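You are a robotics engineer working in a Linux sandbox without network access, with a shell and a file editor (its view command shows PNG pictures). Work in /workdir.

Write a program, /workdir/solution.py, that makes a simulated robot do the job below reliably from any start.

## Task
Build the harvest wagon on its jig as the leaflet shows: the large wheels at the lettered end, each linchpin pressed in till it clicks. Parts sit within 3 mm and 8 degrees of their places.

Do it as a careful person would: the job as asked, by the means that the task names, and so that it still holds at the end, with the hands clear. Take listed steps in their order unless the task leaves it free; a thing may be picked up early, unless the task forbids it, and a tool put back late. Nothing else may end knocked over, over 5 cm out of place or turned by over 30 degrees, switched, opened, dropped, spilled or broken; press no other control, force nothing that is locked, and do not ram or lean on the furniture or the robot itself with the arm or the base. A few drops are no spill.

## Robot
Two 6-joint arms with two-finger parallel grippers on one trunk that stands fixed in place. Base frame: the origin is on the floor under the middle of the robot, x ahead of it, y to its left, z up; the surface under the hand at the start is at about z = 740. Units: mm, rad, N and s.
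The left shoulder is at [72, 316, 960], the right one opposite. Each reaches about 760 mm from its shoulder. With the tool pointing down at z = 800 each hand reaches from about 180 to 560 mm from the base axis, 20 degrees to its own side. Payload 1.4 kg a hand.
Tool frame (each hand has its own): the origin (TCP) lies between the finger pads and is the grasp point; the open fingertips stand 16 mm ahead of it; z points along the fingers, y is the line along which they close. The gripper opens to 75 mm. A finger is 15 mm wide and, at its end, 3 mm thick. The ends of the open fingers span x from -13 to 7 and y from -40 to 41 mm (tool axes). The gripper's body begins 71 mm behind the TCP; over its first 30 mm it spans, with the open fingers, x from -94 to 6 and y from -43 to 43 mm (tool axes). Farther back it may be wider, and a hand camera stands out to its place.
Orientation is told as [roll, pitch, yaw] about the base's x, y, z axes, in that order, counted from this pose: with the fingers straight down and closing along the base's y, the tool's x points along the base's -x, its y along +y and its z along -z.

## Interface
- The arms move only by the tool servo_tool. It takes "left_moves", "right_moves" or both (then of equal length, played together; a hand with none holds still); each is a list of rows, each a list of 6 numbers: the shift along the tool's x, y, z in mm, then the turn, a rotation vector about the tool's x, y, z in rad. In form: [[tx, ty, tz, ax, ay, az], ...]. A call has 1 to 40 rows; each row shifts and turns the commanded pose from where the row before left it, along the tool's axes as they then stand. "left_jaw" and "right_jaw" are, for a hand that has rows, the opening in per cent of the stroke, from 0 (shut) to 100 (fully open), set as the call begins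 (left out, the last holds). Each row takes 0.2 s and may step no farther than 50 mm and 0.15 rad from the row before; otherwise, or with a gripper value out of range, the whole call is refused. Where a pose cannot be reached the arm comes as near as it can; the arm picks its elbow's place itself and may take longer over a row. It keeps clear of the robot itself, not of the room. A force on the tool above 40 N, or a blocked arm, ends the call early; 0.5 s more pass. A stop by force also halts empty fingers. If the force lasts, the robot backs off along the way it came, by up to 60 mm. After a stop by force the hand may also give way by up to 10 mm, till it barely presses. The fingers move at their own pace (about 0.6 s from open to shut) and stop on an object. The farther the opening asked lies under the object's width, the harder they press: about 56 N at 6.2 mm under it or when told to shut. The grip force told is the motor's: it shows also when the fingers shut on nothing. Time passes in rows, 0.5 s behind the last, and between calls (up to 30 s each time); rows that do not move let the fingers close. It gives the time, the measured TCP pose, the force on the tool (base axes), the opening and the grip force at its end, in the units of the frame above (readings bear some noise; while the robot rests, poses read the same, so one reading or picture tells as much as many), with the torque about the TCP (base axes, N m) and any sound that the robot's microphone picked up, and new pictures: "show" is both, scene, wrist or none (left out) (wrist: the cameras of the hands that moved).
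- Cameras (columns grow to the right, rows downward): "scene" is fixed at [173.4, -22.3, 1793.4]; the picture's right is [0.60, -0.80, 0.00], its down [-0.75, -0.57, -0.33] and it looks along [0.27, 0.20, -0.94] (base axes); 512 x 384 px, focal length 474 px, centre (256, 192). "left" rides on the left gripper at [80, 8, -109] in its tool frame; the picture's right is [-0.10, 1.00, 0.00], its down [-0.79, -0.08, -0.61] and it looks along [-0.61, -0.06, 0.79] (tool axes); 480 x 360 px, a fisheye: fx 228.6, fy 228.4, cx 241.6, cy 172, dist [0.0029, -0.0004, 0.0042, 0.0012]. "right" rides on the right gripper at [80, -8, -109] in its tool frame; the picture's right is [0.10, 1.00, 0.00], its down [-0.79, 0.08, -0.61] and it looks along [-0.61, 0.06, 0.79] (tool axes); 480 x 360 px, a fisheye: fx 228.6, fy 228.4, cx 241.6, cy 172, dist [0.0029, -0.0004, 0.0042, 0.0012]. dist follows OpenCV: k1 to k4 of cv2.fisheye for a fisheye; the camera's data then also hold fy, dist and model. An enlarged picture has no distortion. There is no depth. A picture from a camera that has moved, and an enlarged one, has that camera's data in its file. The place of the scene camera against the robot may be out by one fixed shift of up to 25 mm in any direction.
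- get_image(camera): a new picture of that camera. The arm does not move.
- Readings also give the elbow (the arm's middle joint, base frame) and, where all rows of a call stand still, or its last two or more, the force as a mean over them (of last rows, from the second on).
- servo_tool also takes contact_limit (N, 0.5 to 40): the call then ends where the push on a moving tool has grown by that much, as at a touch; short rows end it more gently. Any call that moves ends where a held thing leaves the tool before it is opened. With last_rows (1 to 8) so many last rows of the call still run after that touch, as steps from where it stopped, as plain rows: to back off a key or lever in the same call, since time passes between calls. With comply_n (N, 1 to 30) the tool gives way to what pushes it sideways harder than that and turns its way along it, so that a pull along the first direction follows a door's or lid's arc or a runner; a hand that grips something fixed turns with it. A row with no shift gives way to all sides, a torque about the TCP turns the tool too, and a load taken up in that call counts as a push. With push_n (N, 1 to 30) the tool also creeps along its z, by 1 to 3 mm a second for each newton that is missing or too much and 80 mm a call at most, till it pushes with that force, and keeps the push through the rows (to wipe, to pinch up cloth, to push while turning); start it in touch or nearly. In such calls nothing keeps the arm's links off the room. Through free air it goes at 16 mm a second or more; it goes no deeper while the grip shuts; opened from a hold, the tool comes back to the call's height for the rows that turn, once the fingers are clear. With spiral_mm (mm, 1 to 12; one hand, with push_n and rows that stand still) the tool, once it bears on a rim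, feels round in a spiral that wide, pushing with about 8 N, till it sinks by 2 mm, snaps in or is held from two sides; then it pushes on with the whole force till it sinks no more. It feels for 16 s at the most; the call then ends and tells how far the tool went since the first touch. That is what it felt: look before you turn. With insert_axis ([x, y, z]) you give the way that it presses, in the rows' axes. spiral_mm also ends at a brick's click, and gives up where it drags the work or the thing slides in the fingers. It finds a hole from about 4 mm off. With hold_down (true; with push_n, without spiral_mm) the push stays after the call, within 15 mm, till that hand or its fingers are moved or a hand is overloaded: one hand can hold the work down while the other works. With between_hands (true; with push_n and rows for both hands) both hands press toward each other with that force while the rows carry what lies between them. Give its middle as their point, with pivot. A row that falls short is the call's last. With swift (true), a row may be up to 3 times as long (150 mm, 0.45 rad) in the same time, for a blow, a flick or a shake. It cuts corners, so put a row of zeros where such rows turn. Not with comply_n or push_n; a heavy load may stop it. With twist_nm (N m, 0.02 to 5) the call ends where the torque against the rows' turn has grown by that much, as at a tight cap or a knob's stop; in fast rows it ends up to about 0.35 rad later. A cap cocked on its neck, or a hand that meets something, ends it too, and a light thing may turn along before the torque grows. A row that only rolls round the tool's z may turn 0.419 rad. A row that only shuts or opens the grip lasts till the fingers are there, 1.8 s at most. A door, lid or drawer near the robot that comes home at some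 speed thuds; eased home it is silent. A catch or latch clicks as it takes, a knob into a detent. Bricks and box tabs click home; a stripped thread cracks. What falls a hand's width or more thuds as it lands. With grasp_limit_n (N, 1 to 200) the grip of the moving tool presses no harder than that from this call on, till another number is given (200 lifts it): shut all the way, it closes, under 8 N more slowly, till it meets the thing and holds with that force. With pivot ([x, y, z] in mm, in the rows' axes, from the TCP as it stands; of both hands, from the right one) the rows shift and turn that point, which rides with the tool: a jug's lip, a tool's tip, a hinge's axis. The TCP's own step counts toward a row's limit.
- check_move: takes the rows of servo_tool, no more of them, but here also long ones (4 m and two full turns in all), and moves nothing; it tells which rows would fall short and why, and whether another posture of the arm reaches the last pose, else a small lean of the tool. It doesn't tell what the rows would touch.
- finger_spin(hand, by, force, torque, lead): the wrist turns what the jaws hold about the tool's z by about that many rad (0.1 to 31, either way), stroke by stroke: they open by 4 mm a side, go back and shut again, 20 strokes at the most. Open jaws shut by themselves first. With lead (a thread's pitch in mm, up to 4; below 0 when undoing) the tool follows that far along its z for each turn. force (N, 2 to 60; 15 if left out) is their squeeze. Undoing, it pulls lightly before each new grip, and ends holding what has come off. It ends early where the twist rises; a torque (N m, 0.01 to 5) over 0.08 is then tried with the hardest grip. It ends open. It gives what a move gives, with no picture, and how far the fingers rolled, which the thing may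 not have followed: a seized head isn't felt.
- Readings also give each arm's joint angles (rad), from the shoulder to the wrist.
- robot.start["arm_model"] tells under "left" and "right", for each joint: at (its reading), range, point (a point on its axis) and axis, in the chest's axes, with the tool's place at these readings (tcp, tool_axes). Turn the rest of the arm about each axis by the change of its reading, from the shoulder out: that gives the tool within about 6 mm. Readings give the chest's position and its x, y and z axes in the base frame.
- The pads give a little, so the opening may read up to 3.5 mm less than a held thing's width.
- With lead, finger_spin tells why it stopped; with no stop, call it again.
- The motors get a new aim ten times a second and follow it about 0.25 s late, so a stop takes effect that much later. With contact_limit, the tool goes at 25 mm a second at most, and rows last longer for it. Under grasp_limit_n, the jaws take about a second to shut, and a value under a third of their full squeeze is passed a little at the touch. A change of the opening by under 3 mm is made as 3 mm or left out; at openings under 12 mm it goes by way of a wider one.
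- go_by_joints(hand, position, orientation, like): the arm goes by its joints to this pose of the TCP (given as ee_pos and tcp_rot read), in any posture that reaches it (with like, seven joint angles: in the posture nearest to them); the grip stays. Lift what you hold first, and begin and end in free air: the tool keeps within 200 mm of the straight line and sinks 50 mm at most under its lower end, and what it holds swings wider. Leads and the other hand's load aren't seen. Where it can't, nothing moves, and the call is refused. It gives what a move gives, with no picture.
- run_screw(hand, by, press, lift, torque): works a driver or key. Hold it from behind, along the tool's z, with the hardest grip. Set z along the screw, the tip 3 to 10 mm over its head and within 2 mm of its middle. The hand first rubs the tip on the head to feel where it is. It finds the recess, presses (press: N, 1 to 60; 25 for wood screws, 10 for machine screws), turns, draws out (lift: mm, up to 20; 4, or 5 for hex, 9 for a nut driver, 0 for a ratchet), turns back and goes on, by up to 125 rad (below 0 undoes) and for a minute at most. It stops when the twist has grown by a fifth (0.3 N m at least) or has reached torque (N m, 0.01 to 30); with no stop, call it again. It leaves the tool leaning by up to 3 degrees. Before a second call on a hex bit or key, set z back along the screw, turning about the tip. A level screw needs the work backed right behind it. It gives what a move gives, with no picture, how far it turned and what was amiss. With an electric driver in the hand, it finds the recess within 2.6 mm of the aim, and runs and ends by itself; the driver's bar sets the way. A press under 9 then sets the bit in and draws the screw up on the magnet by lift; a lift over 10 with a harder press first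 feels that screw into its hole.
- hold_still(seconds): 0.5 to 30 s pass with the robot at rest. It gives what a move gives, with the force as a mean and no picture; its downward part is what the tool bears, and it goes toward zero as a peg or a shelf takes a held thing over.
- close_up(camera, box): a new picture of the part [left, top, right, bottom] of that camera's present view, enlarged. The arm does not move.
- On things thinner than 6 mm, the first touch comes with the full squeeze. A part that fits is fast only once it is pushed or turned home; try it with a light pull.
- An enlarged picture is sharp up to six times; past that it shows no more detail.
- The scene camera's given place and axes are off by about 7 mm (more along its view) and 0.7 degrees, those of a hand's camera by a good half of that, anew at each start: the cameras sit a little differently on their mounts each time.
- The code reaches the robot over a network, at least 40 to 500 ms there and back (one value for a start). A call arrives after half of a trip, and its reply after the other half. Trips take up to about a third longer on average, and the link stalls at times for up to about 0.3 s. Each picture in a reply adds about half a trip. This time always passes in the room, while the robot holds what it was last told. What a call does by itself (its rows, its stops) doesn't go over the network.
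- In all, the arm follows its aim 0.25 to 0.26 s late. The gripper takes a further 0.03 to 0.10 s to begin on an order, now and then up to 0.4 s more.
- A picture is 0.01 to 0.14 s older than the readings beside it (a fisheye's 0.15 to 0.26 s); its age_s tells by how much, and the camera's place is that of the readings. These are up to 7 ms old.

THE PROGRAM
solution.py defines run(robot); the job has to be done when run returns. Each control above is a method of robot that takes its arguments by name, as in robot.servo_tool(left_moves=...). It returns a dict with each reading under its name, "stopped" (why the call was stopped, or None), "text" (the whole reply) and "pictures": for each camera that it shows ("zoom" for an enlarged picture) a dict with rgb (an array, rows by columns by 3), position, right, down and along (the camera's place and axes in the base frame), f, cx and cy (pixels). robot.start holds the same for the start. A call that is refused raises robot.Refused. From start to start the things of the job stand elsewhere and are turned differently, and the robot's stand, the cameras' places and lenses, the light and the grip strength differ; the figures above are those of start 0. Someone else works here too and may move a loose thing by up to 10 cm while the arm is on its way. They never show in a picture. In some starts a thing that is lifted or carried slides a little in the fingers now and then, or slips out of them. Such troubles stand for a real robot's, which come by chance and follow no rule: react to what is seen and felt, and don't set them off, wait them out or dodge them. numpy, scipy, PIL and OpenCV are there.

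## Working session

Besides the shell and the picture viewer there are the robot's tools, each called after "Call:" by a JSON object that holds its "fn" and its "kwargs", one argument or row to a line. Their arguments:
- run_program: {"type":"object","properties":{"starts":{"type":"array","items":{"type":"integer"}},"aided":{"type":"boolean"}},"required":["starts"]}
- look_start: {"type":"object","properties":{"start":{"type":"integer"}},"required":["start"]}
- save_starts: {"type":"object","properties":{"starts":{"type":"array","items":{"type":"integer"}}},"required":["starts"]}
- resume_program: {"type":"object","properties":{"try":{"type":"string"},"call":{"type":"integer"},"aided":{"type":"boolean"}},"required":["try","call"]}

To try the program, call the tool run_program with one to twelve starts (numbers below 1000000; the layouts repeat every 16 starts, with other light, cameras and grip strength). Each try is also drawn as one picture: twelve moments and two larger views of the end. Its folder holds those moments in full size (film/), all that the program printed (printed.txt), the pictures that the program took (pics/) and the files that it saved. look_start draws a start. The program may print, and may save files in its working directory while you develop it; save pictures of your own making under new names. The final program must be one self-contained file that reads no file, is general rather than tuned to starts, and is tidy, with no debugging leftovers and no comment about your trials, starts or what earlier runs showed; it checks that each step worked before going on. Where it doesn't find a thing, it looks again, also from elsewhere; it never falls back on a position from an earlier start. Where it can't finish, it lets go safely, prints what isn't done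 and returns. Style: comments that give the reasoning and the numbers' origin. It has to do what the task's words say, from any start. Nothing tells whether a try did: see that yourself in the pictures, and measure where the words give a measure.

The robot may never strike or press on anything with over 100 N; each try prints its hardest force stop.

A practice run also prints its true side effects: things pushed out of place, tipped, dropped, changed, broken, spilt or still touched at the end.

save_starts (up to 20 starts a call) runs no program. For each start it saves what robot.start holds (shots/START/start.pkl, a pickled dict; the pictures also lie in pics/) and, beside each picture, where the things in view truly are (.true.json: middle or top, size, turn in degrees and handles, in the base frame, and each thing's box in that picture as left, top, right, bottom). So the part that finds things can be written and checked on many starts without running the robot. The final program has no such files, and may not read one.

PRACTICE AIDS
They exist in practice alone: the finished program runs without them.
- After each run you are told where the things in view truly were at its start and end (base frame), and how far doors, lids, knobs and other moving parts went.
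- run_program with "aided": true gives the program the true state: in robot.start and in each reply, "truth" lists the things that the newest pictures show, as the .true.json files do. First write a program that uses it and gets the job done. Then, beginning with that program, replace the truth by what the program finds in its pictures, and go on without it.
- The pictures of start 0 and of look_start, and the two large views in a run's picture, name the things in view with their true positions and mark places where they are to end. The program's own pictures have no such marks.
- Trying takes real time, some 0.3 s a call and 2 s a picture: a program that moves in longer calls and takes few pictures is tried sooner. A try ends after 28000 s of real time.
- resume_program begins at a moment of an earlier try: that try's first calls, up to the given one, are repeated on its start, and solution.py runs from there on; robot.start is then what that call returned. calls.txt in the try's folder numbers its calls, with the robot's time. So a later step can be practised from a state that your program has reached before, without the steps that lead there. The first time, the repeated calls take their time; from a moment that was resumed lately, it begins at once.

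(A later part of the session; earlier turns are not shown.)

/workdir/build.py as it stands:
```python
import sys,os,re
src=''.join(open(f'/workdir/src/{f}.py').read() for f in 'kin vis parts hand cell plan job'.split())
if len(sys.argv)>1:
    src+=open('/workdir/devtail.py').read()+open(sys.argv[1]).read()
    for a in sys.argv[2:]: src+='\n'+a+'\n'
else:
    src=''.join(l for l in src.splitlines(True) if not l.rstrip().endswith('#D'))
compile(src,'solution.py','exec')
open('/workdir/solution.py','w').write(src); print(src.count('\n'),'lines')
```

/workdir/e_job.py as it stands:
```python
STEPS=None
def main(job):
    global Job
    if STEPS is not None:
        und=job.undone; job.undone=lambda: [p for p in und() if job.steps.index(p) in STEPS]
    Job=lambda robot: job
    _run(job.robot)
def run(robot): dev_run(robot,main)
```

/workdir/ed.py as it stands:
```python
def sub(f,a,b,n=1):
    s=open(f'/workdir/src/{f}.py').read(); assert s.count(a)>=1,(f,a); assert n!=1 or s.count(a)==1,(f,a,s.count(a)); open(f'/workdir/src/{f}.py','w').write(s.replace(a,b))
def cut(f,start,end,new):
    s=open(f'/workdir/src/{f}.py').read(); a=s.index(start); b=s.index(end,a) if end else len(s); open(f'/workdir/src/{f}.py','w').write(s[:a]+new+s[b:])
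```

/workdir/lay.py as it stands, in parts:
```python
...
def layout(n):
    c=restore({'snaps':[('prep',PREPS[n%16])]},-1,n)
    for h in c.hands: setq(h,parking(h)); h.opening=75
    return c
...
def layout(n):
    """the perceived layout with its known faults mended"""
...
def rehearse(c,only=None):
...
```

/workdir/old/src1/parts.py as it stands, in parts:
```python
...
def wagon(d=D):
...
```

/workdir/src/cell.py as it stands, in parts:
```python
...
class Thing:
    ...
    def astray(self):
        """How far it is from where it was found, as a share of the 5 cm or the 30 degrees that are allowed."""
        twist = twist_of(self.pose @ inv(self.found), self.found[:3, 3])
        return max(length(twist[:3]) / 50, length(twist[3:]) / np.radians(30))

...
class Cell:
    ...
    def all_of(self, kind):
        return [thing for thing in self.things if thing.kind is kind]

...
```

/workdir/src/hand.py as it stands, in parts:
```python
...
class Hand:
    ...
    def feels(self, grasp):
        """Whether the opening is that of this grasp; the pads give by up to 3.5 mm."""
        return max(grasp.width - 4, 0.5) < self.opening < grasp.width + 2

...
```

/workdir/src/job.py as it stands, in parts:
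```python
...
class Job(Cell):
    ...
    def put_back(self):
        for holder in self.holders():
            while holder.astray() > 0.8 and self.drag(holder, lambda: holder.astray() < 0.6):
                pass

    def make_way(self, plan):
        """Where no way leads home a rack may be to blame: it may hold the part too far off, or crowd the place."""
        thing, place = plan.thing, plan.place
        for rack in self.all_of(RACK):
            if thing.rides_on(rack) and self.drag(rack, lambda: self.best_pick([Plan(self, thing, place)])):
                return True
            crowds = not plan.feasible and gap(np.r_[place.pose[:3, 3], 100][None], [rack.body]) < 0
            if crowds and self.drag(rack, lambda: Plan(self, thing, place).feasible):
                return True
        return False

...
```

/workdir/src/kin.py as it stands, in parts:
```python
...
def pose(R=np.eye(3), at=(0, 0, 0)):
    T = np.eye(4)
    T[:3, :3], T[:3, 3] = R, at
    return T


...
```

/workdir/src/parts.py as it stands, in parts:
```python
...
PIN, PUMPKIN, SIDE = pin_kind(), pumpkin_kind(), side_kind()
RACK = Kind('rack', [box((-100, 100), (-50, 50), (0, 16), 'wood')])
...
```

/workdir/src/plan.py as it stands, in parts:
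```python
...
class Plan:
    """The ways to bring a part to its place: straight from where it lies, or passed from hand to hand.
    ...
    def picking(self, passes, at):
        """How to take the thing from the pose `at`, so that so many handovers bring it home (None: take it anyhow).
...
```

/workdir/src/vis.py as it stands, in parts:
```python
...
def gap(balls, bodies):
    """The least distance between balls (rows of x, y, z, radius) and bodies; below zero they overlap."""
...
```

View /workdir/runs/035_start81/film.png

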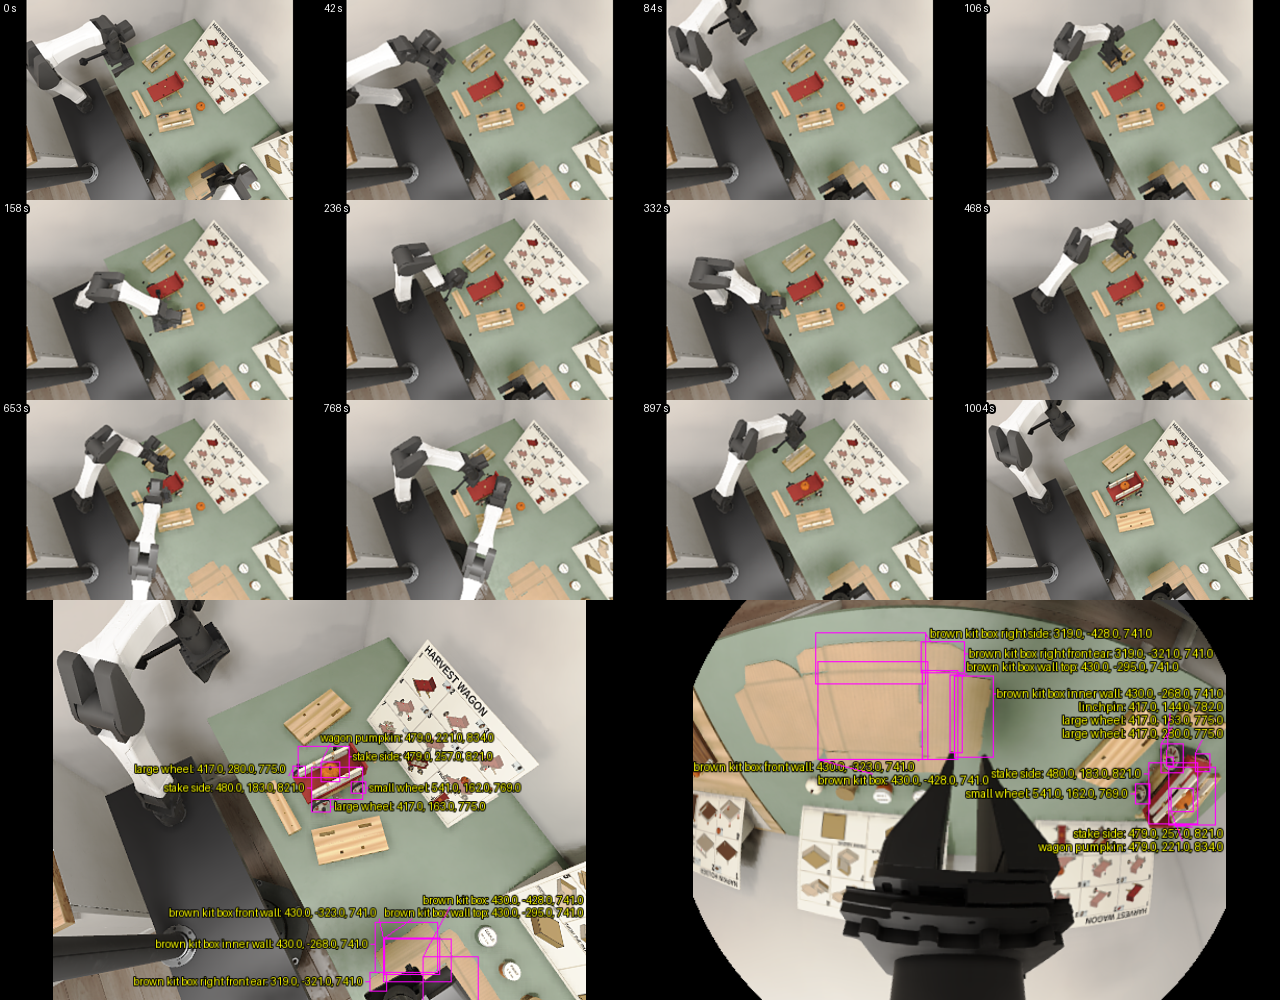

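```bash
cd /workdir; export OMP_NUM_THREADS=1; python3 - <<'E'
from ed import *
sub('hand','''        """Whether the opening is that of this grasp; the pads give by up to 3.5 mm."""
        return max(grasp.width - 4, 0.5) < self.opening < grasp.width + 2''','''        """Whether the opening is that of this grasp. The pads give by up to 3.5 mm, and grooves take up to a tenth."""
        return max(0.9 * grasp.width - 3.5, 0.5) < self.opening < grasp.width + 2''')
E
python3 build.py e_job.py
cat > t41.py <<'E'
from lay import *
c=layout(14)
print(rehearse.__name__)
st=c.steps; c.steps=st[:7]
import lay
_u=c.undone; c.undone=lambda:[p for p in st if not p.done]
print(rehearse(c,[5]),flush=True)
pl=st[7]
for t in c.things: print(t.kind.name,t.mounted,(t.centre-c.wagon[:3,3]).round(),round(t.astray(),2))
th=[t for t in c.all_of(PIN) if not t.mounted][0]
def rep():
    P=Plan(c,th,pl); print('feasible',P.feasible,{h.side:(P.at_place[h] is not None,np.isfinite(P.onward[0][h]).sum()) for h in c.hands},[bool(P.picking(n,th.pose)) for n in (0,1,2,None)],flush=True)
rep()
for r in c.all_of(RACK): print('gap',gap(np.r_[pl.pose[:3,3],100][None],[r.body]))
c.put_back(); rep()
E
(timeout 2000 python3 t41.py > v/o41.txt 2>&1 &)
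```

```text
2164 lines
```

Call:
{"fn": "run_program", "kwargs": {
  "starts": [98,100,102,103,104,105,106,108,111]
}}

```text
start 98: the program ran to its end; ended at 1611 s after 639 calls; force stops 0; side effects: none; picture: runs/036_start98/film.png
truly, at the start (base frame, mm): large wheel middle [462.0, 351.0, 775.0], turned -159.0 degrees; small wheel middle [565.0, 390.0, 769.0], turned 20.0 degrees; stake side middle [495.0, 428.0, 769.0], turned -70.0 degrees; large wheel middle [301.0, 22.0, 775.0], turned -174.0 degrees; small wheel middle [410.0, 33.0, 769.0], turned 6.0 degrees; stake side middle [365.0, -32.0, 769.0], turned -84.0 degrees; wagon pumpkin middle [521.0, -4.0, 766.0], turned -106.0 degrees; linchpin middle [312.0, 238.0, 745.0], turned 10.0 degrees; linchpin middle [231.0, 244.0, 745.0], turned 91.0 degrees; linchpin middle [210.0, 164.0, 745.0], turned -17.0 degrees; linchpin middle [245.0, 108.0, 745.0], turned -175.0 degrees; brown kit box inner wall middle [380.0, -318.0, 741.0], turned to 0.0 degrees (shut 90.0, open 0.0); brown kit box wall top middle [380.0, -345.0, 741.0], turned to -0.0 degrees (shut 90.0, open 0.0); brown kit box front wall middle [380.0, -373.0, 741.0], turned to -0.0 degrees (shut 90.0, open 0.0); brown kit box left front ear middle [491.0, -371.0, 741.0], turned to -0.0 degrees (shut 90.0, open 0.0); brown kit box right front ear middle [269.0, -371.0, 741.0], turned to -0.0 degrees (shut 90.0, open 0.0)
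truly, at the end (base frame, mm): large wheel middle [366.0, 229.0, 775.0], turned 0.0 degrees; small wheel middle [490.0, 229.0, 769.0], turned 0.0 degrees; stake side middle [429.0, 207.0, 821.0], turned -90.0 degrees; large wheel middle [367.0, 113.0, 775.0], turned -180.0 degrees; small wheel middle [491.0, 113.0, 769.0], turned 0.0 degrees; stake side middle [429.0, 134.0, 821.0], turned -90.0 degrees; wagon pumpkin middle [429.0, 171.0, 834.0], turned -111.0 degrees; linchpin middle [491.0, 94.0, 776.0], turned -179.0 degrees; linchpin middle [367.0, 247.0, 782.0], turned 119.0 degrees; linchpin middle [367.0, 94.0, 782.0], turned -92.0 degrees; linchpin middle [491.0, 247.0, 776.0], turned 136.0 degrees; brown kit box right front ear middle [269.0, -371.0, 741.0], turned to -0.0 degrees (shut 90.0, open 0.0); brown kit box inner wall middle [380.0, -318.0, 741.0], turned to 0.0 degrees (shut 90.0, open 0.0); brown kit box wall top middle [380.0, -345.0, 741.0], turned to -0.0 degrees (shut 90.0, open 0.0); brown kit box front wall middle [380.0, -373.0, 741.0], turned to -0.0 degrees (shut 90.0, open 0.0); brown kit box right side middle [269.0, -478.0, 741.0], turned to 0.0 degrees (shut 90.0, open 0.0)
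truly, parts that move: brown kit box inner wall turns from 90 (shut) to 0 (open) degrees: 0 at the start, 0 to 0 on the way, 0 at the end; brown kit box wall top turns from 90 (shut) to 0 (open) degrees: -0 at the start, -0 to -0 on the way, -0 at the end; brown kit box front wall turns from 90 (shut) to 0 (open) degrees: -0 at the start, -0 to -0 on the way, -0 at the end; brown kit box left front ear turns from 90 (shut) to 0 (open) degrees: -0 at the start, -0 to -0 on the way, -0 at the end; brown kit box right front ear turns from 90 (shut) to 0 (open) degrees: -0 at the start, -0 to -0 on the way, -0 at the end; brown kit box right side turns from 90 (shut) to 0 (open) degrees: 0 at the start, 0 to 0 on the way, 0 at the end
rear right linchpin: the linchpin has to be taken anew
front left linchpin: the linchpin has to be taken anew
front left linchpin: the right hand does not see the linchpin
The wagon is built.

start 100: the program ran to its end; ended at 1711 s after 558 calls; force stops 0; side effects: none; picture: runs/036_start100/film.png
truly, at the start (base frame, mm): large wheel middle [514.0, 443.0, 775.0], turned -160.0 degrees; small wheel middle [618.0, 480.0, 769.0], turned 19.0 degrees; stake side middle [549.0, 519.0, 769.0], turned -70.0 degrees; large wheel middle [426.0, 132.0, 775.0], turned 176.0 degrees; small wheel middle [536.0, 125.0, 769.0], turned -3.0 degrees; stake side middle [481.0, 68.0, 769.0], turned -94.0 degrees; wagon pumpkin middle [479.0, -38.0, 766.0], turned -89.0 degrees; linchpin middle [285.0, 201.0, 745.0], turned -123.0 degrees; linchpin middle [283.0, 135.0, 745.0], turned -106.0 degrees; brown kit box front wall middle [430.0, -273.0, 741.0], turned to -0.0 degrees (shut 90.0, open 0.0); brown kit box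 wall top middle [430.0, -245.0, 741.0], turned to -0.0 degrees (shut 90.0, open 0.0); brown kit box middle [430.0, -378.0, 741.0], turned 180.0 degrees; brown kit box right front ear middle [319.0, -271.0, 741.0], turned to -0.0 degrees (shut 90.0, open 0.0); brown kit box inner wall middle [430.0, -218.0, 741.0], turned to 0.0 degrees (shut 90.0, open 0.0); brown kit box right side middle [319.0, -378.0, 741.0], turned to 0.0 degrees (shut 90.0, open 0.0); brown kit box left front ear middle [541.0, -271.0, 741.0], turned to -0.0 degrees (shut 90.0, open 0.0)
truly, at the end (base frame, mm): large wheel middle [417.0, 330.0, 775.0], turned 0.0 degrees; small wheel middle [541.0, 212.0, 770.0], turned 180.0 degrees; stake side middle [549.0, 519.0, 769.0], turned -70.0 degrees; large wheel middle [417.0, 213.0, 776.0], turned 180.0 degrees; small wheel middle [541.0, 327.0, 769.0], turned 0.0 degrees; stake side middle [481.0, 69.0, 769.0], turned -93.0 degrees; wagon pumpkin middle [479.0, -38.0, 766.0], turned -89.0 degrees; linchpin middle [436.0, -35.0, 745.0], turned 85.0 degrees; linchpin middle [417.0, 194.0, 782.0], turned -20.0 degrees; brown kit box right front ear middle [319.0, -271.0, 741.0], turned to -0.0 degrees (shut 90.0, open 0.0); brown kit box right side middle [319.0, -378.0, 741.0], turned to 0.0 degrees (shut 90.0, open 0.0); brown kit box front wall middle [430.0, -273.0, 741.0], turned to -0.0 degrees (shut 90.0, open 0.0); brown kit box wall top middle [430.0, -245.0, 741.0], turned to -0.0 degrees (shut 90.0, open 0.0); brown kit box middle [430.0, -378.0, 741.0], turned 180.0 degrees; brown kit box right back ear middle [320.0, -484.0, 741.0], turned to 0.0 degrees (shut 90.0, open 0.0); brown kit box inner wall middle [430.0, -218.0, 741.0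], turned to 0.0 degrees (shut 90.0, open 0.0)
truly, parts that move: brown kit box front wall turns from 90 (shut) to 0 (open) degrees: -0 at the start, -0 to -0 on the way, -0 at the end; brown kit box wall top turns from 90 (shut) to 0 (open) degrees: -0 at the start, -0 to -0 on the way, -0 at the end; brown kit box right front ear turns from 90 (shut) to 0 (open) degrees: -0 at the start, -0 to -0 on the way, -0 at the end; brown kit box inner wall turns from 90 (shut) to 0 (open) degrees: 0 at the start, 0 to 0 on the way, 0 at the end; brown kit box right side turns from 90 (shut) to 0 (open) degrees: 0 at the start, 0 to 0 on the way, 0 at the end; brown kit box left front ear turns from 90 (shut) to 0 (open) degrees: -0 at the start, -0 to -0 on the way, -0 at the end; brown kit box right back ear turns from 90 (shut) to 0 (open) degrees: 0 at the start, 0 to 0 on the way, 0 at the end
front right linchpin: the right arm finds no free way
front right linchpin: the right arm finds no free way
front right linchpin: the right arm finds no free way
front right linchpin: the linchpin has to be taken anew
front right linchpin: the right arm finds no free way
front right linchpin: the right arm finds no free way
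front right linchpin: the right arm finds no free way
gave up on the front right linchpin
Not done: front right linchpin, pumpkin, left stake side, right stake side

start 102: the program ran to its end; ended at 18 s after 20 calls; force stops 0; side effects: none; picture: runs/036_start102/film.png
truly, at the start (base frame, mm): large wheel middle [331.0, 103.0, 775.0], turned -174.0 degrees; small wheel middle [441.0, 114.0, 769.0], turned 6.0 degrees; stake side middle [383.0, 169.0, 769.0], turned -84.0 degrees; large wheel middle [324.0, -194.0, 775.0], turned -178.0 degrees; small wheel middle [434.0, -190.0, 769.0], turned 2.0 degrees; stake side middle [384.0, -252.0, 769.0], turned -88.0 degrees; wagon pumpkin middle [591.0, -276.0, 766.0], turned -6.0 degrees; linchpin middle [230.0, 120.0, 745.0], turned 28.0 degrees; linchpin middle [231.0, 79.0, 745.0], turned 137.0 degrees; linchpin middle [216.0, -92.0, 745.0], turned 137.0 degrees; linchpin middle [246.0, -161.0, 745.0], turned 35.0 degrees; linchpin block middle [270.0, -30.0, 748.0], turned -90.0 degrees; wagon bed middle [457.0, -30.0, 805.0], turned -90.0 degrees; wheel rack middle [386.0, 139.0, 748.0], turned -84.0 degrees; wheel rack middle [383.0, -222.0, 748.0], turned -88.0 degrees
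truly, at the end (base frame, mm): large wheel middle [331.0, 103.0, 775.0], turned -174.0 degrees; small wheel middle [441.0, 114.0, 769.0], turned 6.0 degrees; stake side middle [383.0, 169.0, 769.0], turned -84.0 degrees; large wheel middle [324.0, -194.0, 775.0], turned -178.0 degrees; small wheel middle [434.0, -190.0, 769.0], turned 2.0 degrees; stake side middle [384.0, -252.0, 769.0], turned -88.0 degrees; wagon pumpkin middle [591.0, -276.0, 766.0], turned -6.0 degrees; linchpin middle [230.0, 120.0, 745.0], turned 28.0 degrees; linchpin middle [231.0, 79.0, 745.0], turned 137.0 degrees; linchpin middle [216.0, -92.0, 745.0], turned 137.0 degrees; linchpin middle [246.0, -161.0, 745.0], turned 35.0 degrees; brown kit box inner wall middle [380.0, -518.0, 741.0], turned to 0.0 degrees (shut 90.0, open 0.0); brown kit box right front ear middle [269.0, -571.0, 741.0], turned to -0.0 degrees (shut 90.0, open 0.0); brown kit box wall top middle [380.0, -545.0, 741.0], turned to -0.0 degrees (shut 90.0, open 0.0); brown kit box front wall middle [380.0, -573.0, 741.0], turned to -0.0 degrees (shut 90.0, open 0.0); wheel rack middle [386.0, 139.0, 748.0], turned -84.0 degrees
truly, parts that move: brown kit box inner wall turns from 90 (shut) to 0 (open) degrees: 0 at the start, 0 to 0 on the way, 0 at the end; brown kit box right front ear turns from 90 (shut) to 0 (open) degrees: -0 at the start, -0 to -0 on the way, -0 at the end; brown kit box wall top turns from 90 (shut) to 0 (open) degrees: -0 at the start, -0 to -0 on the way, -0 at the end; brown kit box front wall turns from 90 (shut) to 0 (open) degrees: -0 at the start, -0 to -0 on the way, -0 at the end
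first look: the wagon is not seen well enough
first look: the wagon is not seen well enough
first look: the wagon is not seen well enough
first look: the wagon is not seen well enough
first look: the wagon is not seen well enough
first look: the wagon is not seen well enough
first look: the wagon is not seen well enough
gave up on the first look
Not done: everything

start 103: the program did not end by itself; ended at 960 s after 432 calls; force stops 0; side effects: wg body is still touched; wg pin rear l is still touched; picture: runs/036_start103/film.png
truly, at the start (base frame, mm): large wheel middle [375.0, 437.0, 775.0], turned 152.0 degrees; small wheel middle [472.0, 385.0, 769.0], turned -28.0 degrees; stake side middle [454.0, 463.0, 769.0], turned -118.0 degrees; large wheel middle [338.0, 89.0, 775.0], turned 174.0 degrees; small wheel middle [447.0, 77.0, 769.0], turned -6.0 degrees; stake side middle [389.0, 23.0, 769.0], turned -96.0 degrees; wagon pumpkin middle [602.0, -37.0, 766.0], turned 43.0 degrees; linchpin middle [254.0, 383.0, 745.0], turned -157.0 degrees; linchpin middle [305.0, 375.0, 745.0], turned 89.0 degrees; linchpin middle [324.0, 220.0, 757.0], turned -89.0 degrees; linchpin middle [294.0, 197.0, 745.0], turned 176.0 degrees; brown kit box wall top middle [430.0, -295.0, 741.0], turned to -0.0 degrees (shut 90.0, open 0.0); brown kit box front wall middle [430.0, -323.0, 741.0], turned to -0.0 degrees (shut 90.0, open 0.0); brown kit box inner wall middle [430.0, -268.0, 741.0], turned to 0.0 degrees (shut 90.0, open 0.0); brown kit box right front ear middle [319.0, -321.0, 741.0], turned to -0.0 degrees (shut 90.0, open 0.0); brown kit box middle [430.0, -428.0, 741.0], turned 180.0 degrees
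truly, at the end (base frame, mm): large wheel middle [416.0, 278.0, 775.0], turned 1.0 degrees; small wheel middle [540.0, 280.0, 769.0], turned 1.0 degrees; stake side middle [454.0, 462.0, 769.0], turned -118.0 degrees; large wheel middle [418.0, 162.0, 775.0], turned -179.0 degrees; small wheel middle [541.0, 164.0, 769.0], turned 1.0 degrees; stake side middle [389.0, 24.0, 769.0], turned -96.0 degrees; wagon pumpkin middle [602.0, -37.0, 766.0], turned 43.0 degrees; linchpin middle [541.0, 298.0, 795.0], turned -11.0 degrees; linchpin middle [389.0, -30.0, 745.0], turned 175.0 degrees; linchpin middle [416.0, 296.0, 782.0], turned -74.0 degrees; linchpin middle [418.0, 143.0, 782.0], turned -46.0 degrees; wagon bed middle [507.0, 220.0, 805.0], turned -89.0 degrees; linchpin block middle [323.0, 242.0, 748.0], turned -90.0 degrees; wheel rack middle [392.0, 54.0, 748.0], turned -96.0 degrees; wheel rack middle [440.0, 436.0, 748.0], turned -118.0 degrees; wagon leaflet middle [812.0, 343.0, 873.0], turned -93.0 degrees
truly, parts that move: brown kit box wall top turns from 90 (shut) to 0 (open) degrees: -0 at the start, -0 to -0 on the way, -0 at the end; brown kit box front wall turns from 90 (shut) to 0 (open) degrees: -0 at the start, -0 to -0 on the way, -0 at the end; brown kit box inner wall turns from 90 (shut) to 0 (open) degrees: 0 at the start, 0 to 0 on the way, 0 at the end; brown kit box right front ear turns from 90 (shut) to 0 (open) degrees: -0 at the start, -0 to -0 on the way, -0 at the end; brown kit box right side turns from 90 (shut) to 0 (open) degrees: 0 at the start, 0 to 0 on the way, 0 at the end; brown kit box left front ear turns from 90 (shut) to 0 (open) degrees: -0 at the start, -0 to -0 on the way, -0 at the end
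front left linchpin: the linchpin has to be taken anew
front left linchpin: the linchpin is not where it was

start 104: the program ran to its end; ended at 1562 s after 597 calls; force stops 0; side effects: none; picture: runs/036_start104/film.png
truly, at the start (base frame, mm): large wheel middle [412.0, 443.0, 775.0], turned -160.0 degrees; small wheel middle [515.0, 481.0, 769.0], turned 20.0 degrees; stake side middle [445.0, 519.0, 769.0], turned -70.0 degrees; large wheel middle [447.0, 87.0, 775.0], turned -168.0 degrees; small wheel middle [554.0, 110.0, 769.0], turned 12.0 degrees; stake side middle [516.0, 41.0, 769.0], turned -78.0 degrees; wagon pumpkin middle [729.0, 36.0, 766.0], turned 10.0 degrees; linchpin middle [331.0, 284.0, 745.0], turned -42.0 degrees; linchpin middle [335.0, 380.0, 745.0], turned 164.0 degrees; linchpin middle [410.0, 290.0, 745.0], turned 90.0 degrees; linchpin middle [342.0, 152.0, 745.0], turned 94.0 degrees; brown kit box right front ear middle [369.0, -271.0, 741.0], turned to -0.0 degrees (shut 90.0, open 0.0); brown kit box right side middle [369.0, -378.0, 741.0], turned to 0.0 degrees (shut 90.0, open 0.0); brown kit box front wall middle [480.0, -273.0, 741.0], turned to -0.0 degrees (shut 90.0, open 0.0); brown kit box wall top middle [480.0, -245.0, 741.0], turned to -0.0 degrees (shut 90.0, open 0.0); brown kit box middle [480.0, -378.0, 741.0], turned 180.0 degrees
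truly, at the end (base frame, mm): large wheel middle [467.0, 330.0, 775.0], turned 0.0 degrees; small wheel middle [592.0, 329.0, 769.0], turned 0.0 degrees; stake side middle [530.0, 307.0, 821.0], turned -90.0 degrees; large wheel middle [467.0, 213.0, 775.0], turned 0.0 degrees; small wheel middle [591.0, 213.0, 769.0], turned 0.0 degrees; stake side middle [530.0, 234.0, 821.0], turned -90.0 degrees; wagon pumpkin middle [530.0, 271.0, 834.0], turned -5.0 degrees; linchpin middle [592.0, 194.0, 776.0], turned -114.0 degrees; linchpin middle [592.0, 347.0, 776.0], turned 90.0 degrees; linchpin middle [468.0, 194.0, 782.0], turned -178.0 degrees; linchpin middle [468.0, 347.0, 782.0], turned -65.0 degrees; brown kit box right front ear middle [369.0, -271.0, 741.0], turned to -0.0 degrees (shut 90.0, open 0.0); brown kit box right side middle [369.0, -378.0, 741.0], turned to 0.0 degrees (shut 90.0, open 0.0); wheel rack middle [456.0, 491.0, 748.0], turned -70.0 degrees; brown kit box front wall middle [480.0, -273.0, 741.0], turned to -0.0 degrees (shut 90.0, open 0.0); brown kit box right back ear middle [370.0, -484.0, 741.0], turned to 0.0 degrees (shut 90.0, open 0.0)
truly, parts that move: brown kit box right front ear turns from 90 (shut) to 0 (open) degrees: -0 at the start, -0 to -0 on the way, -0 at the end; brown kit box right side turns from 90 (shut) to 0 (open) degrees: 0 at the start, 0 to 0 on the way, 0 at the end; brown kit box front wall turns from 90 (shut) to 0 (open) degrees: -0 at the start, -0 to -0 on the way, -0 at the end; brown kit box wall top turns from 90 (shut) to 0 (open) degrees: -0 at the start, -0 to -0 on the way, -0 at the end; brown kit box right back ear turns from 90 (shut) to 0 (open) degrees: 0 at the start, 0 to 0 on the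 way, 0 at the end; brown kit box inner wall turns from 90 (shut) to 0 (open) degrees: 0 at the start, 0 to 0 on the way, 0 at the end
front right linchpin: the right arm finds no free way
The wagon is built.

start 105: the program did not end by itself; ended at 1257 s after 522 calls; force stops 0; side effects: wg side r is still touched; picture: runs/036_start105/film.png
truly, at the start (base frame, mm): large wheel middle [468.0, 234.0, 775.0], turned 173.0 degrees; small wheel middle [577.0, 222.0, 769.0], turned -7.0 degrees; stake side middle [532.0, 287.0, 769.0], turned -97.0 degrees; large wheel middle [389.0, -66.0, 775.0], turned 172.0 degrees; small wheel middle [498.0, -82.0, 769.0], turned -8.0 degrees; stake side middle [438.0, -134.0, 769.0], turned -98.0 degrees; wagon pumpkin middle [610.0, -155.0, 766.0], turned -173.0 degrees; linchpin middle [316.0, 224.0, 745.0], turned 47.0 degrees; linchpin middle [366.0, 261.0, 745.0], turned -129.0 degrees; linchpin middle [261.0, 26.0, 745.0], turned 169.0 degrees; linchpin middle [288.0, -73.0, 745.0], turned -131.0 degrees; brown kit box right front ear middle [319.0, -471.0, 741.0], turned to -0.0 degrees (shut 90.0, open 0.0); brown kit box inner wall middle [430.0, -418.0, 741.0], turned to 0.0 degrees (shut 90.0, open 0.0); brown kit box wall top middle [430.0, -445.0, 741.0], turned to -0.0 degrees (shut 90.0, open 0.0); brown kit box front wall middle [430.0, -473.0, 741.0], turned to -0.0 degrees (shut 90.0, open 0.0); brown kit box right side middle [319.0, -578.0, 741.0], turned to 0.0 degrees (shut 90.0, open 0.0)
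truly, at the end (base frame, mm): large wheel middle [418.0, 129.0, 775.0], turned 180.0 degrees; small wheel middle [541.0, 129.0, 769.0], turned 0.0 degrees; stake side middle [480.0, 107.0, 821.0], turned -90.0 degrees; large wheel middle [417.0, 11.0, 775.0], turned 180.0 degrees; small wheel middle [541.0, 11.0, 770.0], turned 0.0 degrees; stake side middle [480.0, 34.0, 863.0], turned -90.0 degrees; wagon pumpkin middle [480.0, 70.0, 834.0], turned -144.0 degrees; linchpin middle [541.0, -6.0, 776.0], turned 176.0 degrees; linchpin middle [417.0, 147.0, 782.0], turned 105.0 degrees; linchpin middle [541.0, 147.0, 776.0], turned 38.0 degrees; linchpin middle [417.0, -6.0, 782.0], turned 45.0 degrees; wagon bed middle [507.0, 70.0, 805.0], turned -90.0 degrees; wheel rack middle [442.0, -104.0, 748.0], turned -98.0 degrees; linchpin block middle [320.0, 70.0, 748.0], turned -90.0 degrees; wheel rack middle [528.0, 257.0, 748.0], turned -97.0 degrees; wagon leaflet middle [818.0, 7.0, 873.0], turned -91.0 degrees
truly, parts that move: brown kit box right front ear turns from 90 (shut) to 0 (open) degrees: -0 at the start, -0 to -0 on the way, -0 at the end; brown kit box inner wall turns from 90 (shut) to 0 (open) degrees: 0 at the start, 0 to 0 on the way, 0 at the end; brown kit box wall top turns from 90 (shut) to 0 (open) degrees: -0 at the start, -0 to -0 on the way, -0 at the end; brown kit box front wall turns from 90 (shut) to 0 (open) degrees: -0 at the start, -0 to -0 on the way, -0 at the end; brown kit box right side turns from 90 (shut) to 0 (open) degrees: 0 at the start, 0 to 0 on the way, 0 at the end; brown kit box left front ear turns from 90 (shut) to 0 (open) degrees: -0 at the start, -0 to -0 on the way, -0 at the end
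front left linchpin: the linchpin is not where it was

start 106: the program ran to its end; ended at 1786 s after 677 calls; force stops 0; side effects: none; picture: runs/036_start106/film.png
truly, at the start (base frame, mm): large wheel middle [429.0, 314.0, 775.0], turned -169.0 degrees; small wheel middle [537.0, 335.0, 769.0], turned 11.0 degrees; stake side middle [475.0, 384.0, 769.0], turned -79.0 degrees; large wheel middle [326.0, -37.0, 775.0], turned -179.0 degrees; small wheel middle [436.0, -35.0, 769.0], turned 1.0 degrees; stake side middle [385.0, -96.0, 769.0], turned -89.0 degrees; wagon pumpkin middle [441.0, -204.0, 766.0], turned -84.0 degrees; linchpin middle [357.0, 167.0, 745.0], turned -54.0 degrees; linchpin middle [383.0, 235.0, 745.0], turned -25.0 degrees; linchpin middle [261.0, 110.0, 745.0], turned -128.0 degrees; linchpin middle [267.0, 51.0, 745.0], turned 92.0 degrees; wheel rack middle [385.0, -66.0, 748.0], turned -89.0 degrees; linchpin block middle [320.0, 120.0, 748.0], turned -90.0 degrees; wagon bed middle [508.0, 120.0, 805.0], turned -90.0 degrees; wheel rack middle [481.0, 354.0, 748.0], turned -79.0 degrees; brown kit box inner wall middle [430.0, -368.0, 741.0], turned to 0.0 degrees (shut 90.0, open 0.0)
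truly, at the end (base frame, mm): large wheel middle [420.0, 179.0, 775.0], turned 180.0 degrees; small wheel middle [544.0, 179.0, 769.0], turned 0.0 degrees; stake side middle [482.0, 157.0, 821.0], turned -90.0 degrees; large wheel middle [420.0, 62.0, 775.0], turned 180.0 degrees; small wheel middle [544.0, 62.0, 769.0], turned 0.0 degrees; stake side middle [482.0, 84.0, 821.0], turned -90.0 degrees; wagon pumpkin middle [482.0, 121.0, 834.0], turned -9.0 degrees; linchpin middle [420.0, 44.0, 782.0], turned -49.0 degrees; linchpin middle [544.0, 197.0, 775.0], turned 103.0 degrees; linchpin middle [544.0, 44.0, 776.0], turned -31.0 degrees; linchpin middle [420.0, 197.0, 782.0], turned 111.0 degrees; brown kit box right front ear middle [319.0, -421.0, 741.0], turned to -0.0 degrees (shut 90.0, open 0.0); brown kit box inner wall middle [430.0, -368.0, 741.0], turned to 0.0 degrees (shut 90.0, open 0.0); brown kit box wall top middle [430.0, -395.0, 741.0], turned to -0.0 degrees (shut 90.0, open 0.0); brown kit box front wall middle [430.0, -423.0, 741.0], turned to -0.0 degrees (shut 90.0, open 0.0); brown kit box right side middle [319.0, -528.0, 741.0], turned to 0.0 degrees (shut 90.0, open 0.0)
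truly, parts that move: brown kit box inner wall turns from 90 (shut) to 0 (open) degrees: 0 at the start, 0 to 0 on the way, 0 at the end; brown kit box right front ear turns from 90 (shut) to 0 (open) degrees: -0 at the start, -0 to -0 on the way, -0 at the end; brown kit box wall top turns from 90 (shut) to 0 (open) degrees: -0 at the start, -0 to -0 on the way, -0 at the end; brown kit box front wall turns from 90 (shut) to 0 (open) degrees: -0 at the start, -0 to -0 on the way, -0 at the end; brown kit box right side turns from 90 (shut) to 0 (open) degrees: 0 at the start, 0 to 0 on the way, 0 at the end; brown kit box left front ear turns from 90 (shut) to 0 (open) degrees: -0 at the start, -0 to -0 on the way, -0 at the end
front left linchpin: the front left linchpin is not home
front left linchpin: the front left linchpin is not home
The wagon is built.

start 108: the program ran to its end; ended at 15 s after 16 calls; force stops 0; side effects: none; picture: runs/036_start108/film.png
truly, at the start (base frame, mm): large wheel middle [396.0, 152.0, 775.0], turned -173.0 degrees; small wheel middle [505.0, 166.0, 769.0], turned 7.0 degrees; stake side middle [446.0, 219.0, 769.0], turned -83.0 degrees; large wheel middle [336.0, -201.0, 775.0], turned 178.0 degrees; small wheel middle [446.0, -204.0, 769.0], turned -1.0 degrees; stake side middle [393.0, -263.0, 769.0], turned -92.0 degrees; wagon pumpkin middle [560.0, -184.0, 766.0], turned 16.0 degrees; linchpin middle [301.0, 139.0, 745.0], turned 78.0 degrees; linchpin middle [224.0, 102.0, 745.0], turned -117.0 degrees; linchpin middle [232.0, -173.0, 745.0], turned 89.0 degrees; linchpin middle [308.0, 2.0, 745.0], turned -67.0 degrees; linchpin block middle [270.0, -30.0, 748.0], turned -90.0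 degrees; wagon bed middle [458.0, -30.0, 805.0], turned -90.0 degrees; wheel rack middle [450.0, 189.0, 748.0], turned -83.0 degrees; wheel rack middle [394.0, -233.0, 748.0], turned -92.0 degrees
truly, at the end (base frame, mm): large wheel middle [396.0, 152.0, 775.0], turned -173.0 degrees; small wheel middle [505.0, 166.0, 769.0], turned 7.0 degrees; stake side middle [446.0, 219.0, 769.0], turned -83.0 degrees; large wheel middle [336.0, -201.0, 775.0], turned 178.0 degrees; small wheel middle [446.0, -204.0, 769.0], turned -1.0 degrees; stake side middle [393.0, -263.0, 769.0], turned -92.0 degrees; wagon pumpkin middle [560.0, -184.0, 766.0], turned 16.0 degrees; linchpin middle [301.0, 139.0, 745.0], turned 78.0 degrees; linchpin middle [224.0, 102.0, 745.0], turned -117.0 degrees; linchpin middle [232.0, -173.0, 745.0], turned 89.0 degrees; linchpin middle [308.0, 2.0, 745.0], turned -67.0 degrees; brown kit box inner wall middle [380.0, -518.0, 741.0], turned to 0.0 degrees (shut 90.0, open 0.0); brown kit box right front ear middle [269.0, -571.0, 741.0], turned to -0.0 degrees (shut 90.0, open 0.0); brown kit box wall top middle [380.0, -545.0, 741.0], turned to -0.0 degrees (shut 90.0, open 0.0); brown kit box front wall middle [380.0, -573.0, 741.0], turned to -0.0 degrees (shut 90.0, open 0.0); wheel rack middle [394.0, -233.0, 748.0], turned -92.0 degrees
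truly, parts that move: brown kit box inner wall turns from 90 (shut) to 0 (open) degrees: 0 at the start, 0 to 0 on the way, 0 at the end; brown kit box right front ear turns from 90 (shut) to 0 (open) degrees: -0 at the start, -0 to -0 on the way, -0 at the end; brown kit box wall top turns from 90 (shut) to 0 (open) degrees: -0 at the start, -0 to -0 on the way, -0 at the end; brown kit box front wall turns from 90 (shut) to 0 (open) degrees: -0 at the start, -0 to -0 on the way, -0 at the end
first look: the wagon is not seen well enough
first look: the wagon is not seen well enough
first look: the wagon is not seen well enough
first look: the wagon is not seen well enough
first look: the wagon is not seen well enough
first look: the wagon is not seen well enough
first look: the wagon is not seen well enough
gave up on the first look
Not done: everything

start 111: the program ran to its end; ended at 1829 s after 698 calls; force stops 0; side effects: none; picture: runs/036_start111/film.png
truly, at the start (base frame, mm): large wheel middle [375.0, 392.0, 775.0], turned 174.0 degrees; small wheel middle [484.0, 381.0, 769.0], turned -6.0 degrees; stake side middle [439.0, 446.0, 769.0], turned -96.0 degrees; large wheel middle [337.0, 15.0, 775.0], turned -175.0 degrees; small wheel middle [447.0, 25.0, 769.0], turned 5.0 degrees; stake side middle [400.0, -39.0, 769.0], turned -85.0 degrees; wagon pumpkin middle [559.0, 0.0, 766.0], turned -122.0 degrees; linchpin middle [228.0, 196.0, 745.0], turned -35.0 degrees; linchpin middle [305.0, 279.0, 745.0], turned -15.0 degrees; linchpin middle [234.0, 132.0, 745.0], turned -127.0 degrees; linchpin middle [311.0, 99.0, 745.0], turned -13.0 degrees; brown kit box inner wall middle [380.0, -318.0, 741.0], turned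 to 0.0 degrees (shut 90.0, open 0.0); brown kit box wall top middle [380.0, -345.0, 741.0], turned to -0.0 degrees (shut 90.0, open 0.0); brown kit box front wall middle [380.0, -373.0, 741.0], turned to -0.0 degrees (shut 90.0, open 0.0); brown kit box left front ear middle [491.0, -371.0, 741.0], turned to -0.0 degrees (shut 90.0, open 0.0); brown kit box right front ear middle [269.0, -371.0, 741.0], turned to -0.0 degrees (shut 90.0, open 0.0)
truly, at the end (base frame, mm): large wheel middle [367.0, 230.0, 775.0], turned 180.0 degrees; small wheel middle [491.0, 229.0, 769.0], turned 180.0 degrees; stake side middle [430.0, 208.0, 821.0], turned -90.0 degrees; large wheel middle [367.0, 113.0, 776.0], turned 180.0 degrees; small wheel middle [491.0, 112.0, 769.0], turned 0.0 degrees; stake side middle [429.0, 134.0, 821.0], turned -90.0 degrees; wagon pumpkin middle [430.0, 170.0, 834.0], turned -67.0 degrees; linchpin middle [491.0, 94.0, 776.0], turned -159.0 degrees; linchpin middle [367.0, 94.0, 782.0], turned -142.0 degrees; linchpin middle [491.0, 247.0, 776.0], turned -8.0 degrees; linchpin middle [367.0, 247.0, 782.0], turned -101.0 degrees; brown kit box right front ear middle [269.0, -371.0, 741.0], turned to -0.0 degrees (shut 90.0, open 0.0); brown kit box inner wall middle [380.0, -318.0, 741.0], turned to 0.0 degrees (shut 90.0, open 0.0); brown kit box wall top middle [380.0, -345.0, 741.0], turned to -0.0 degrees (shut 90.0, open 0.0); brown kit box front wall middle [380.0, -373.0, 741.0], turned to -0.0 degrees (shut 90.0, open 0.0); wheel rack middle [435.0, 416.0, 748.0], turned -96.0 degrees
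truly, parts that move: brown kit box inner wall turns from 90 (shut) to 0 (open) degrees: 0 at the start, 0 to 0 on the way, 0 at the end; brown kit box wall top turns from 90 (shut) to 0 (open) degrees: -0 at the start, -0 to -0 on the way, -0 at the end; brown kit box front wall turns from 90 (shut) to 0 (open) degrees: -0 at the start, -0 to -0 on the way, -0 at the end; brown kit box left front ear turns from 90 (shut) to 0 (open) degrees: -0 at the start, -0 to -0 on the way, -0 at the end; brown kit box right front ear turns from 90 (shut) to 0 (open) degrees: -0 at the start, -0 to -0 on the way, -0 at the end; brown kit box right side turns from 90 (shut) to 0 (open) degrees: 0 at the start, 0 to 0 on the way, 0 at the end
front left linchpin: the right hand does not see the linchpin
front right linchpin: the linchpin has to be taken anew
front right linchpin: the right arm finds no free way
front right linchpin: the right arm finds no free way
front right linchpin: the right arm finds no free way
front right linchpin: the linchpin has to be taken anew
The wagon is built.
```

```bash
cd /workdir; export OMP_NUM_THREADS=1; free -m; cat /sys/fs/cgroup/memory.max /sys/fs/cgroup/memory.peak /sys/fs/cgroup/memory.events 2>/dev/null; ls runs/036_start103; tail -n3 runs/036_start103/dev.txt runs/036_start105/dev.txt | cut -c1-200; tail -n3 runs/036_start103/printed.txt runs/036_start103/calls.txt | cut -c1-200; cat v/o41.txt; head -12 runs/036_start102/dev.txt runs/036_start108/dev.txt | cut -c1-200
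```

```text
               total        used        free      shared  buff/cache   available
Mem:            3984         314        3721          13         143        3669
Swap:              0           0           0
calls.txt
dev.txt
film
film.png
pics
printed.txt
solution.py
==> runs/036_start103/dev.txt <==
[428 955s]       settle [ 0.12 -0.9   0.57] lead [-1.4  1.8 -4.6  2.6 -3.3 -2.2]
[430 955s]   fit WAGON look_in pics [429, 430] agree 0.88 n 362/474 move [-0.42 -1.03 -0.24] [-0.08  0.01 -0.14] sd [0.07 0.11 0.2 ]
[431 955s]   fit WAGON look_in pics [431] agree 0.96 n 87/96 move [-0.03 -0.71 -0.56] [-0.    0.06  0.11] sd [0.89 0.64 0.82]

==> runs/036_start105/dev.txt <==
[519 1233s]   fit SIDE check_grip pics [519] agree 0.92 n 185/220 move [-0.25 -0.01 -0.74] [ 0.24 -0.01  0.37] sd [0.25 0.15 0.45]
[519 1233s]    grip [ 0.48 -0.05 10.61] [-0.34  0.03 -0.27]
[519 1233s] insert right stake side right lean 20.0 q [0.69 1.05 0.75 1.06 1.78 0.68]
==> runs/036_start103/printed.txt <==
front left linchpin: the linchpin has to be taken anew
front left linchpin: the linchpin is not where it was

==> runs/036_start103/calls.txt <==
430 956.4 s close_up
431 957.7 s get_image
432 959.4 s close_up
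rehearse
drag rack [-56.57 -56.57   0.     0.     0.     0.  ]
  slide frw:L60w9>(62,76)=60r[32s]
pin block False [-161.    0.    8.] 0.0
linchpin True [62. 76. 36.] 5.0
linchpin False [-184. -108.    6.] 0.0
linchpin True [-62.  77.  42.] 3.76
linchpin True [-62. -76.  42.] 3.93
rack False [-83. 229.   8.] 0.0
rack False [  25. -266.    8.] 1.6
stake side False [-90. 258.  29.] 0.0
large wheel True [-62.  58.  36.] 2.85
stake side False [  14. -295.   30.] 1.6
large wheel True [-62. -57.  36.] 2.89
small wheel True [ 62. -58.  30.] 3.28
small wheel True [62. 57. 30.] 3.55
pumpkin False [-163. -195.   27.] 0.0
feasible False {'left': (False, np.int64(0)), 'right': (False, np.int64(0))} [False, False, False, True]
gap 30.0
gap 30.0
drag rack [56.57 56.57  0.    0.    0.    0.  ]
  slide feasible False {'left': (False, np.int64(0)), 'right': (False, np.int64(0))} [False, False, False, True]
==> runs/036_start102/dev.txt <==
[8 10s]   fit WAGON sight_wagon pics [7, 8] agree 0.00 n 0/0 move [0. 0. 0.] [0. 0. 0.] sd [20. 20. 20.]
[8 10s] TROUBLE first look the wagon is not seen well enough
[10 10s]   fit WAGON sight_wagon pics [9, 10] agree 0.00 n 0/0 move [0. 0. 0.] [0. 0. 0.] sd [20. 20. 20.]
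[10 10s] TROUBLE first look the wagon is not seen well enough
[12 10s]   fit WAGON sight_wagon pics [11, 12] agree 0.00 n 0/0 move [0. 0. 0.] [0. 0. 0.] sd [20. 20. 20.]
[12 10s] TROUBLE first look the wagon is not seen well enough
[14 10s]   fit WAGON sight_wagon pics [13, 14] agree 0.00 n 0/0 move [0. 0. 0.] [0. 0. 0.] sd [20. 20. 20.]
[14 10s] TROUBLE first look the wagon is not seen well enough
[16 10s]   fit WAGON sight_wagon pics [15, 16] agree 0.00 n 0/0 move [0. 0. 0.] [0. 0. 0.] sd [20. 20. 20.]
[16 10s] TROUBLE first look the wagon is not seen well enough
[18 10s]   fit WAGON sight_wagon pics [17, 18] agree 0.00 n 0/0 move [0. 0. 0.] [0. 0. 0.] sd [20. 20. 20.]
[18 10s] TROUBLE first look the wagon is not seen well enough

==> runs/036_start108/dev.txt <==
[4 6s]   fit WAGON sight_wagon pics [3, 4] agree 0.00 n 0/0 move [0. 0. 0.] [0. 0. 0.] sd [20. 20. 20.]
[4 6s] TROUBLE first look the wagon is not seen well enough
[6 6s]   fit WAGON sight_wagon pics [5, 6] agree 0.00 n 0/0 move [0. 0. 0.] [0. 0. 0.] sd [20. 20. 20.]
[6 6s] TROUBLE first look the wagon is not seen well enough
[8 6s]   fit WAGON sight_wagon pics [7, 8] agree 0.00 n 0/0 move [0. 0. 0.] [0. 0. 0.] sd [20. 20. 20.]
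[8 6s] TROUBLE first look the wagon is not seen well enough
[10 6s]   fit WAGON sight_wagon pics [9, 10] agree 0.00 n 0/0 move [0. 0. 0.] [0. 0. 0.] sd [20. 20. 20.]
[10 6s] TROUBLE first look the wagon is not seen well enough
[12 6s]   fit WAGON sight_wagon pics [11, 12] agree 0.00 n 0/0 move [0. 0. 0.] [0. 0. 0.] sd [20. 20. 20.]
[12 6s] TROUBLE first look the wagon is not seen well enough
[14 6s]   fit WAGON sight_wagon pics [13, 14] agree 0.00 n 0/0 move [0. 0. 0.] [0. 0. 0.] sd [20. 20. 20.]
[14 6s] TROUBLE first look the wagon is not seen well enough
```

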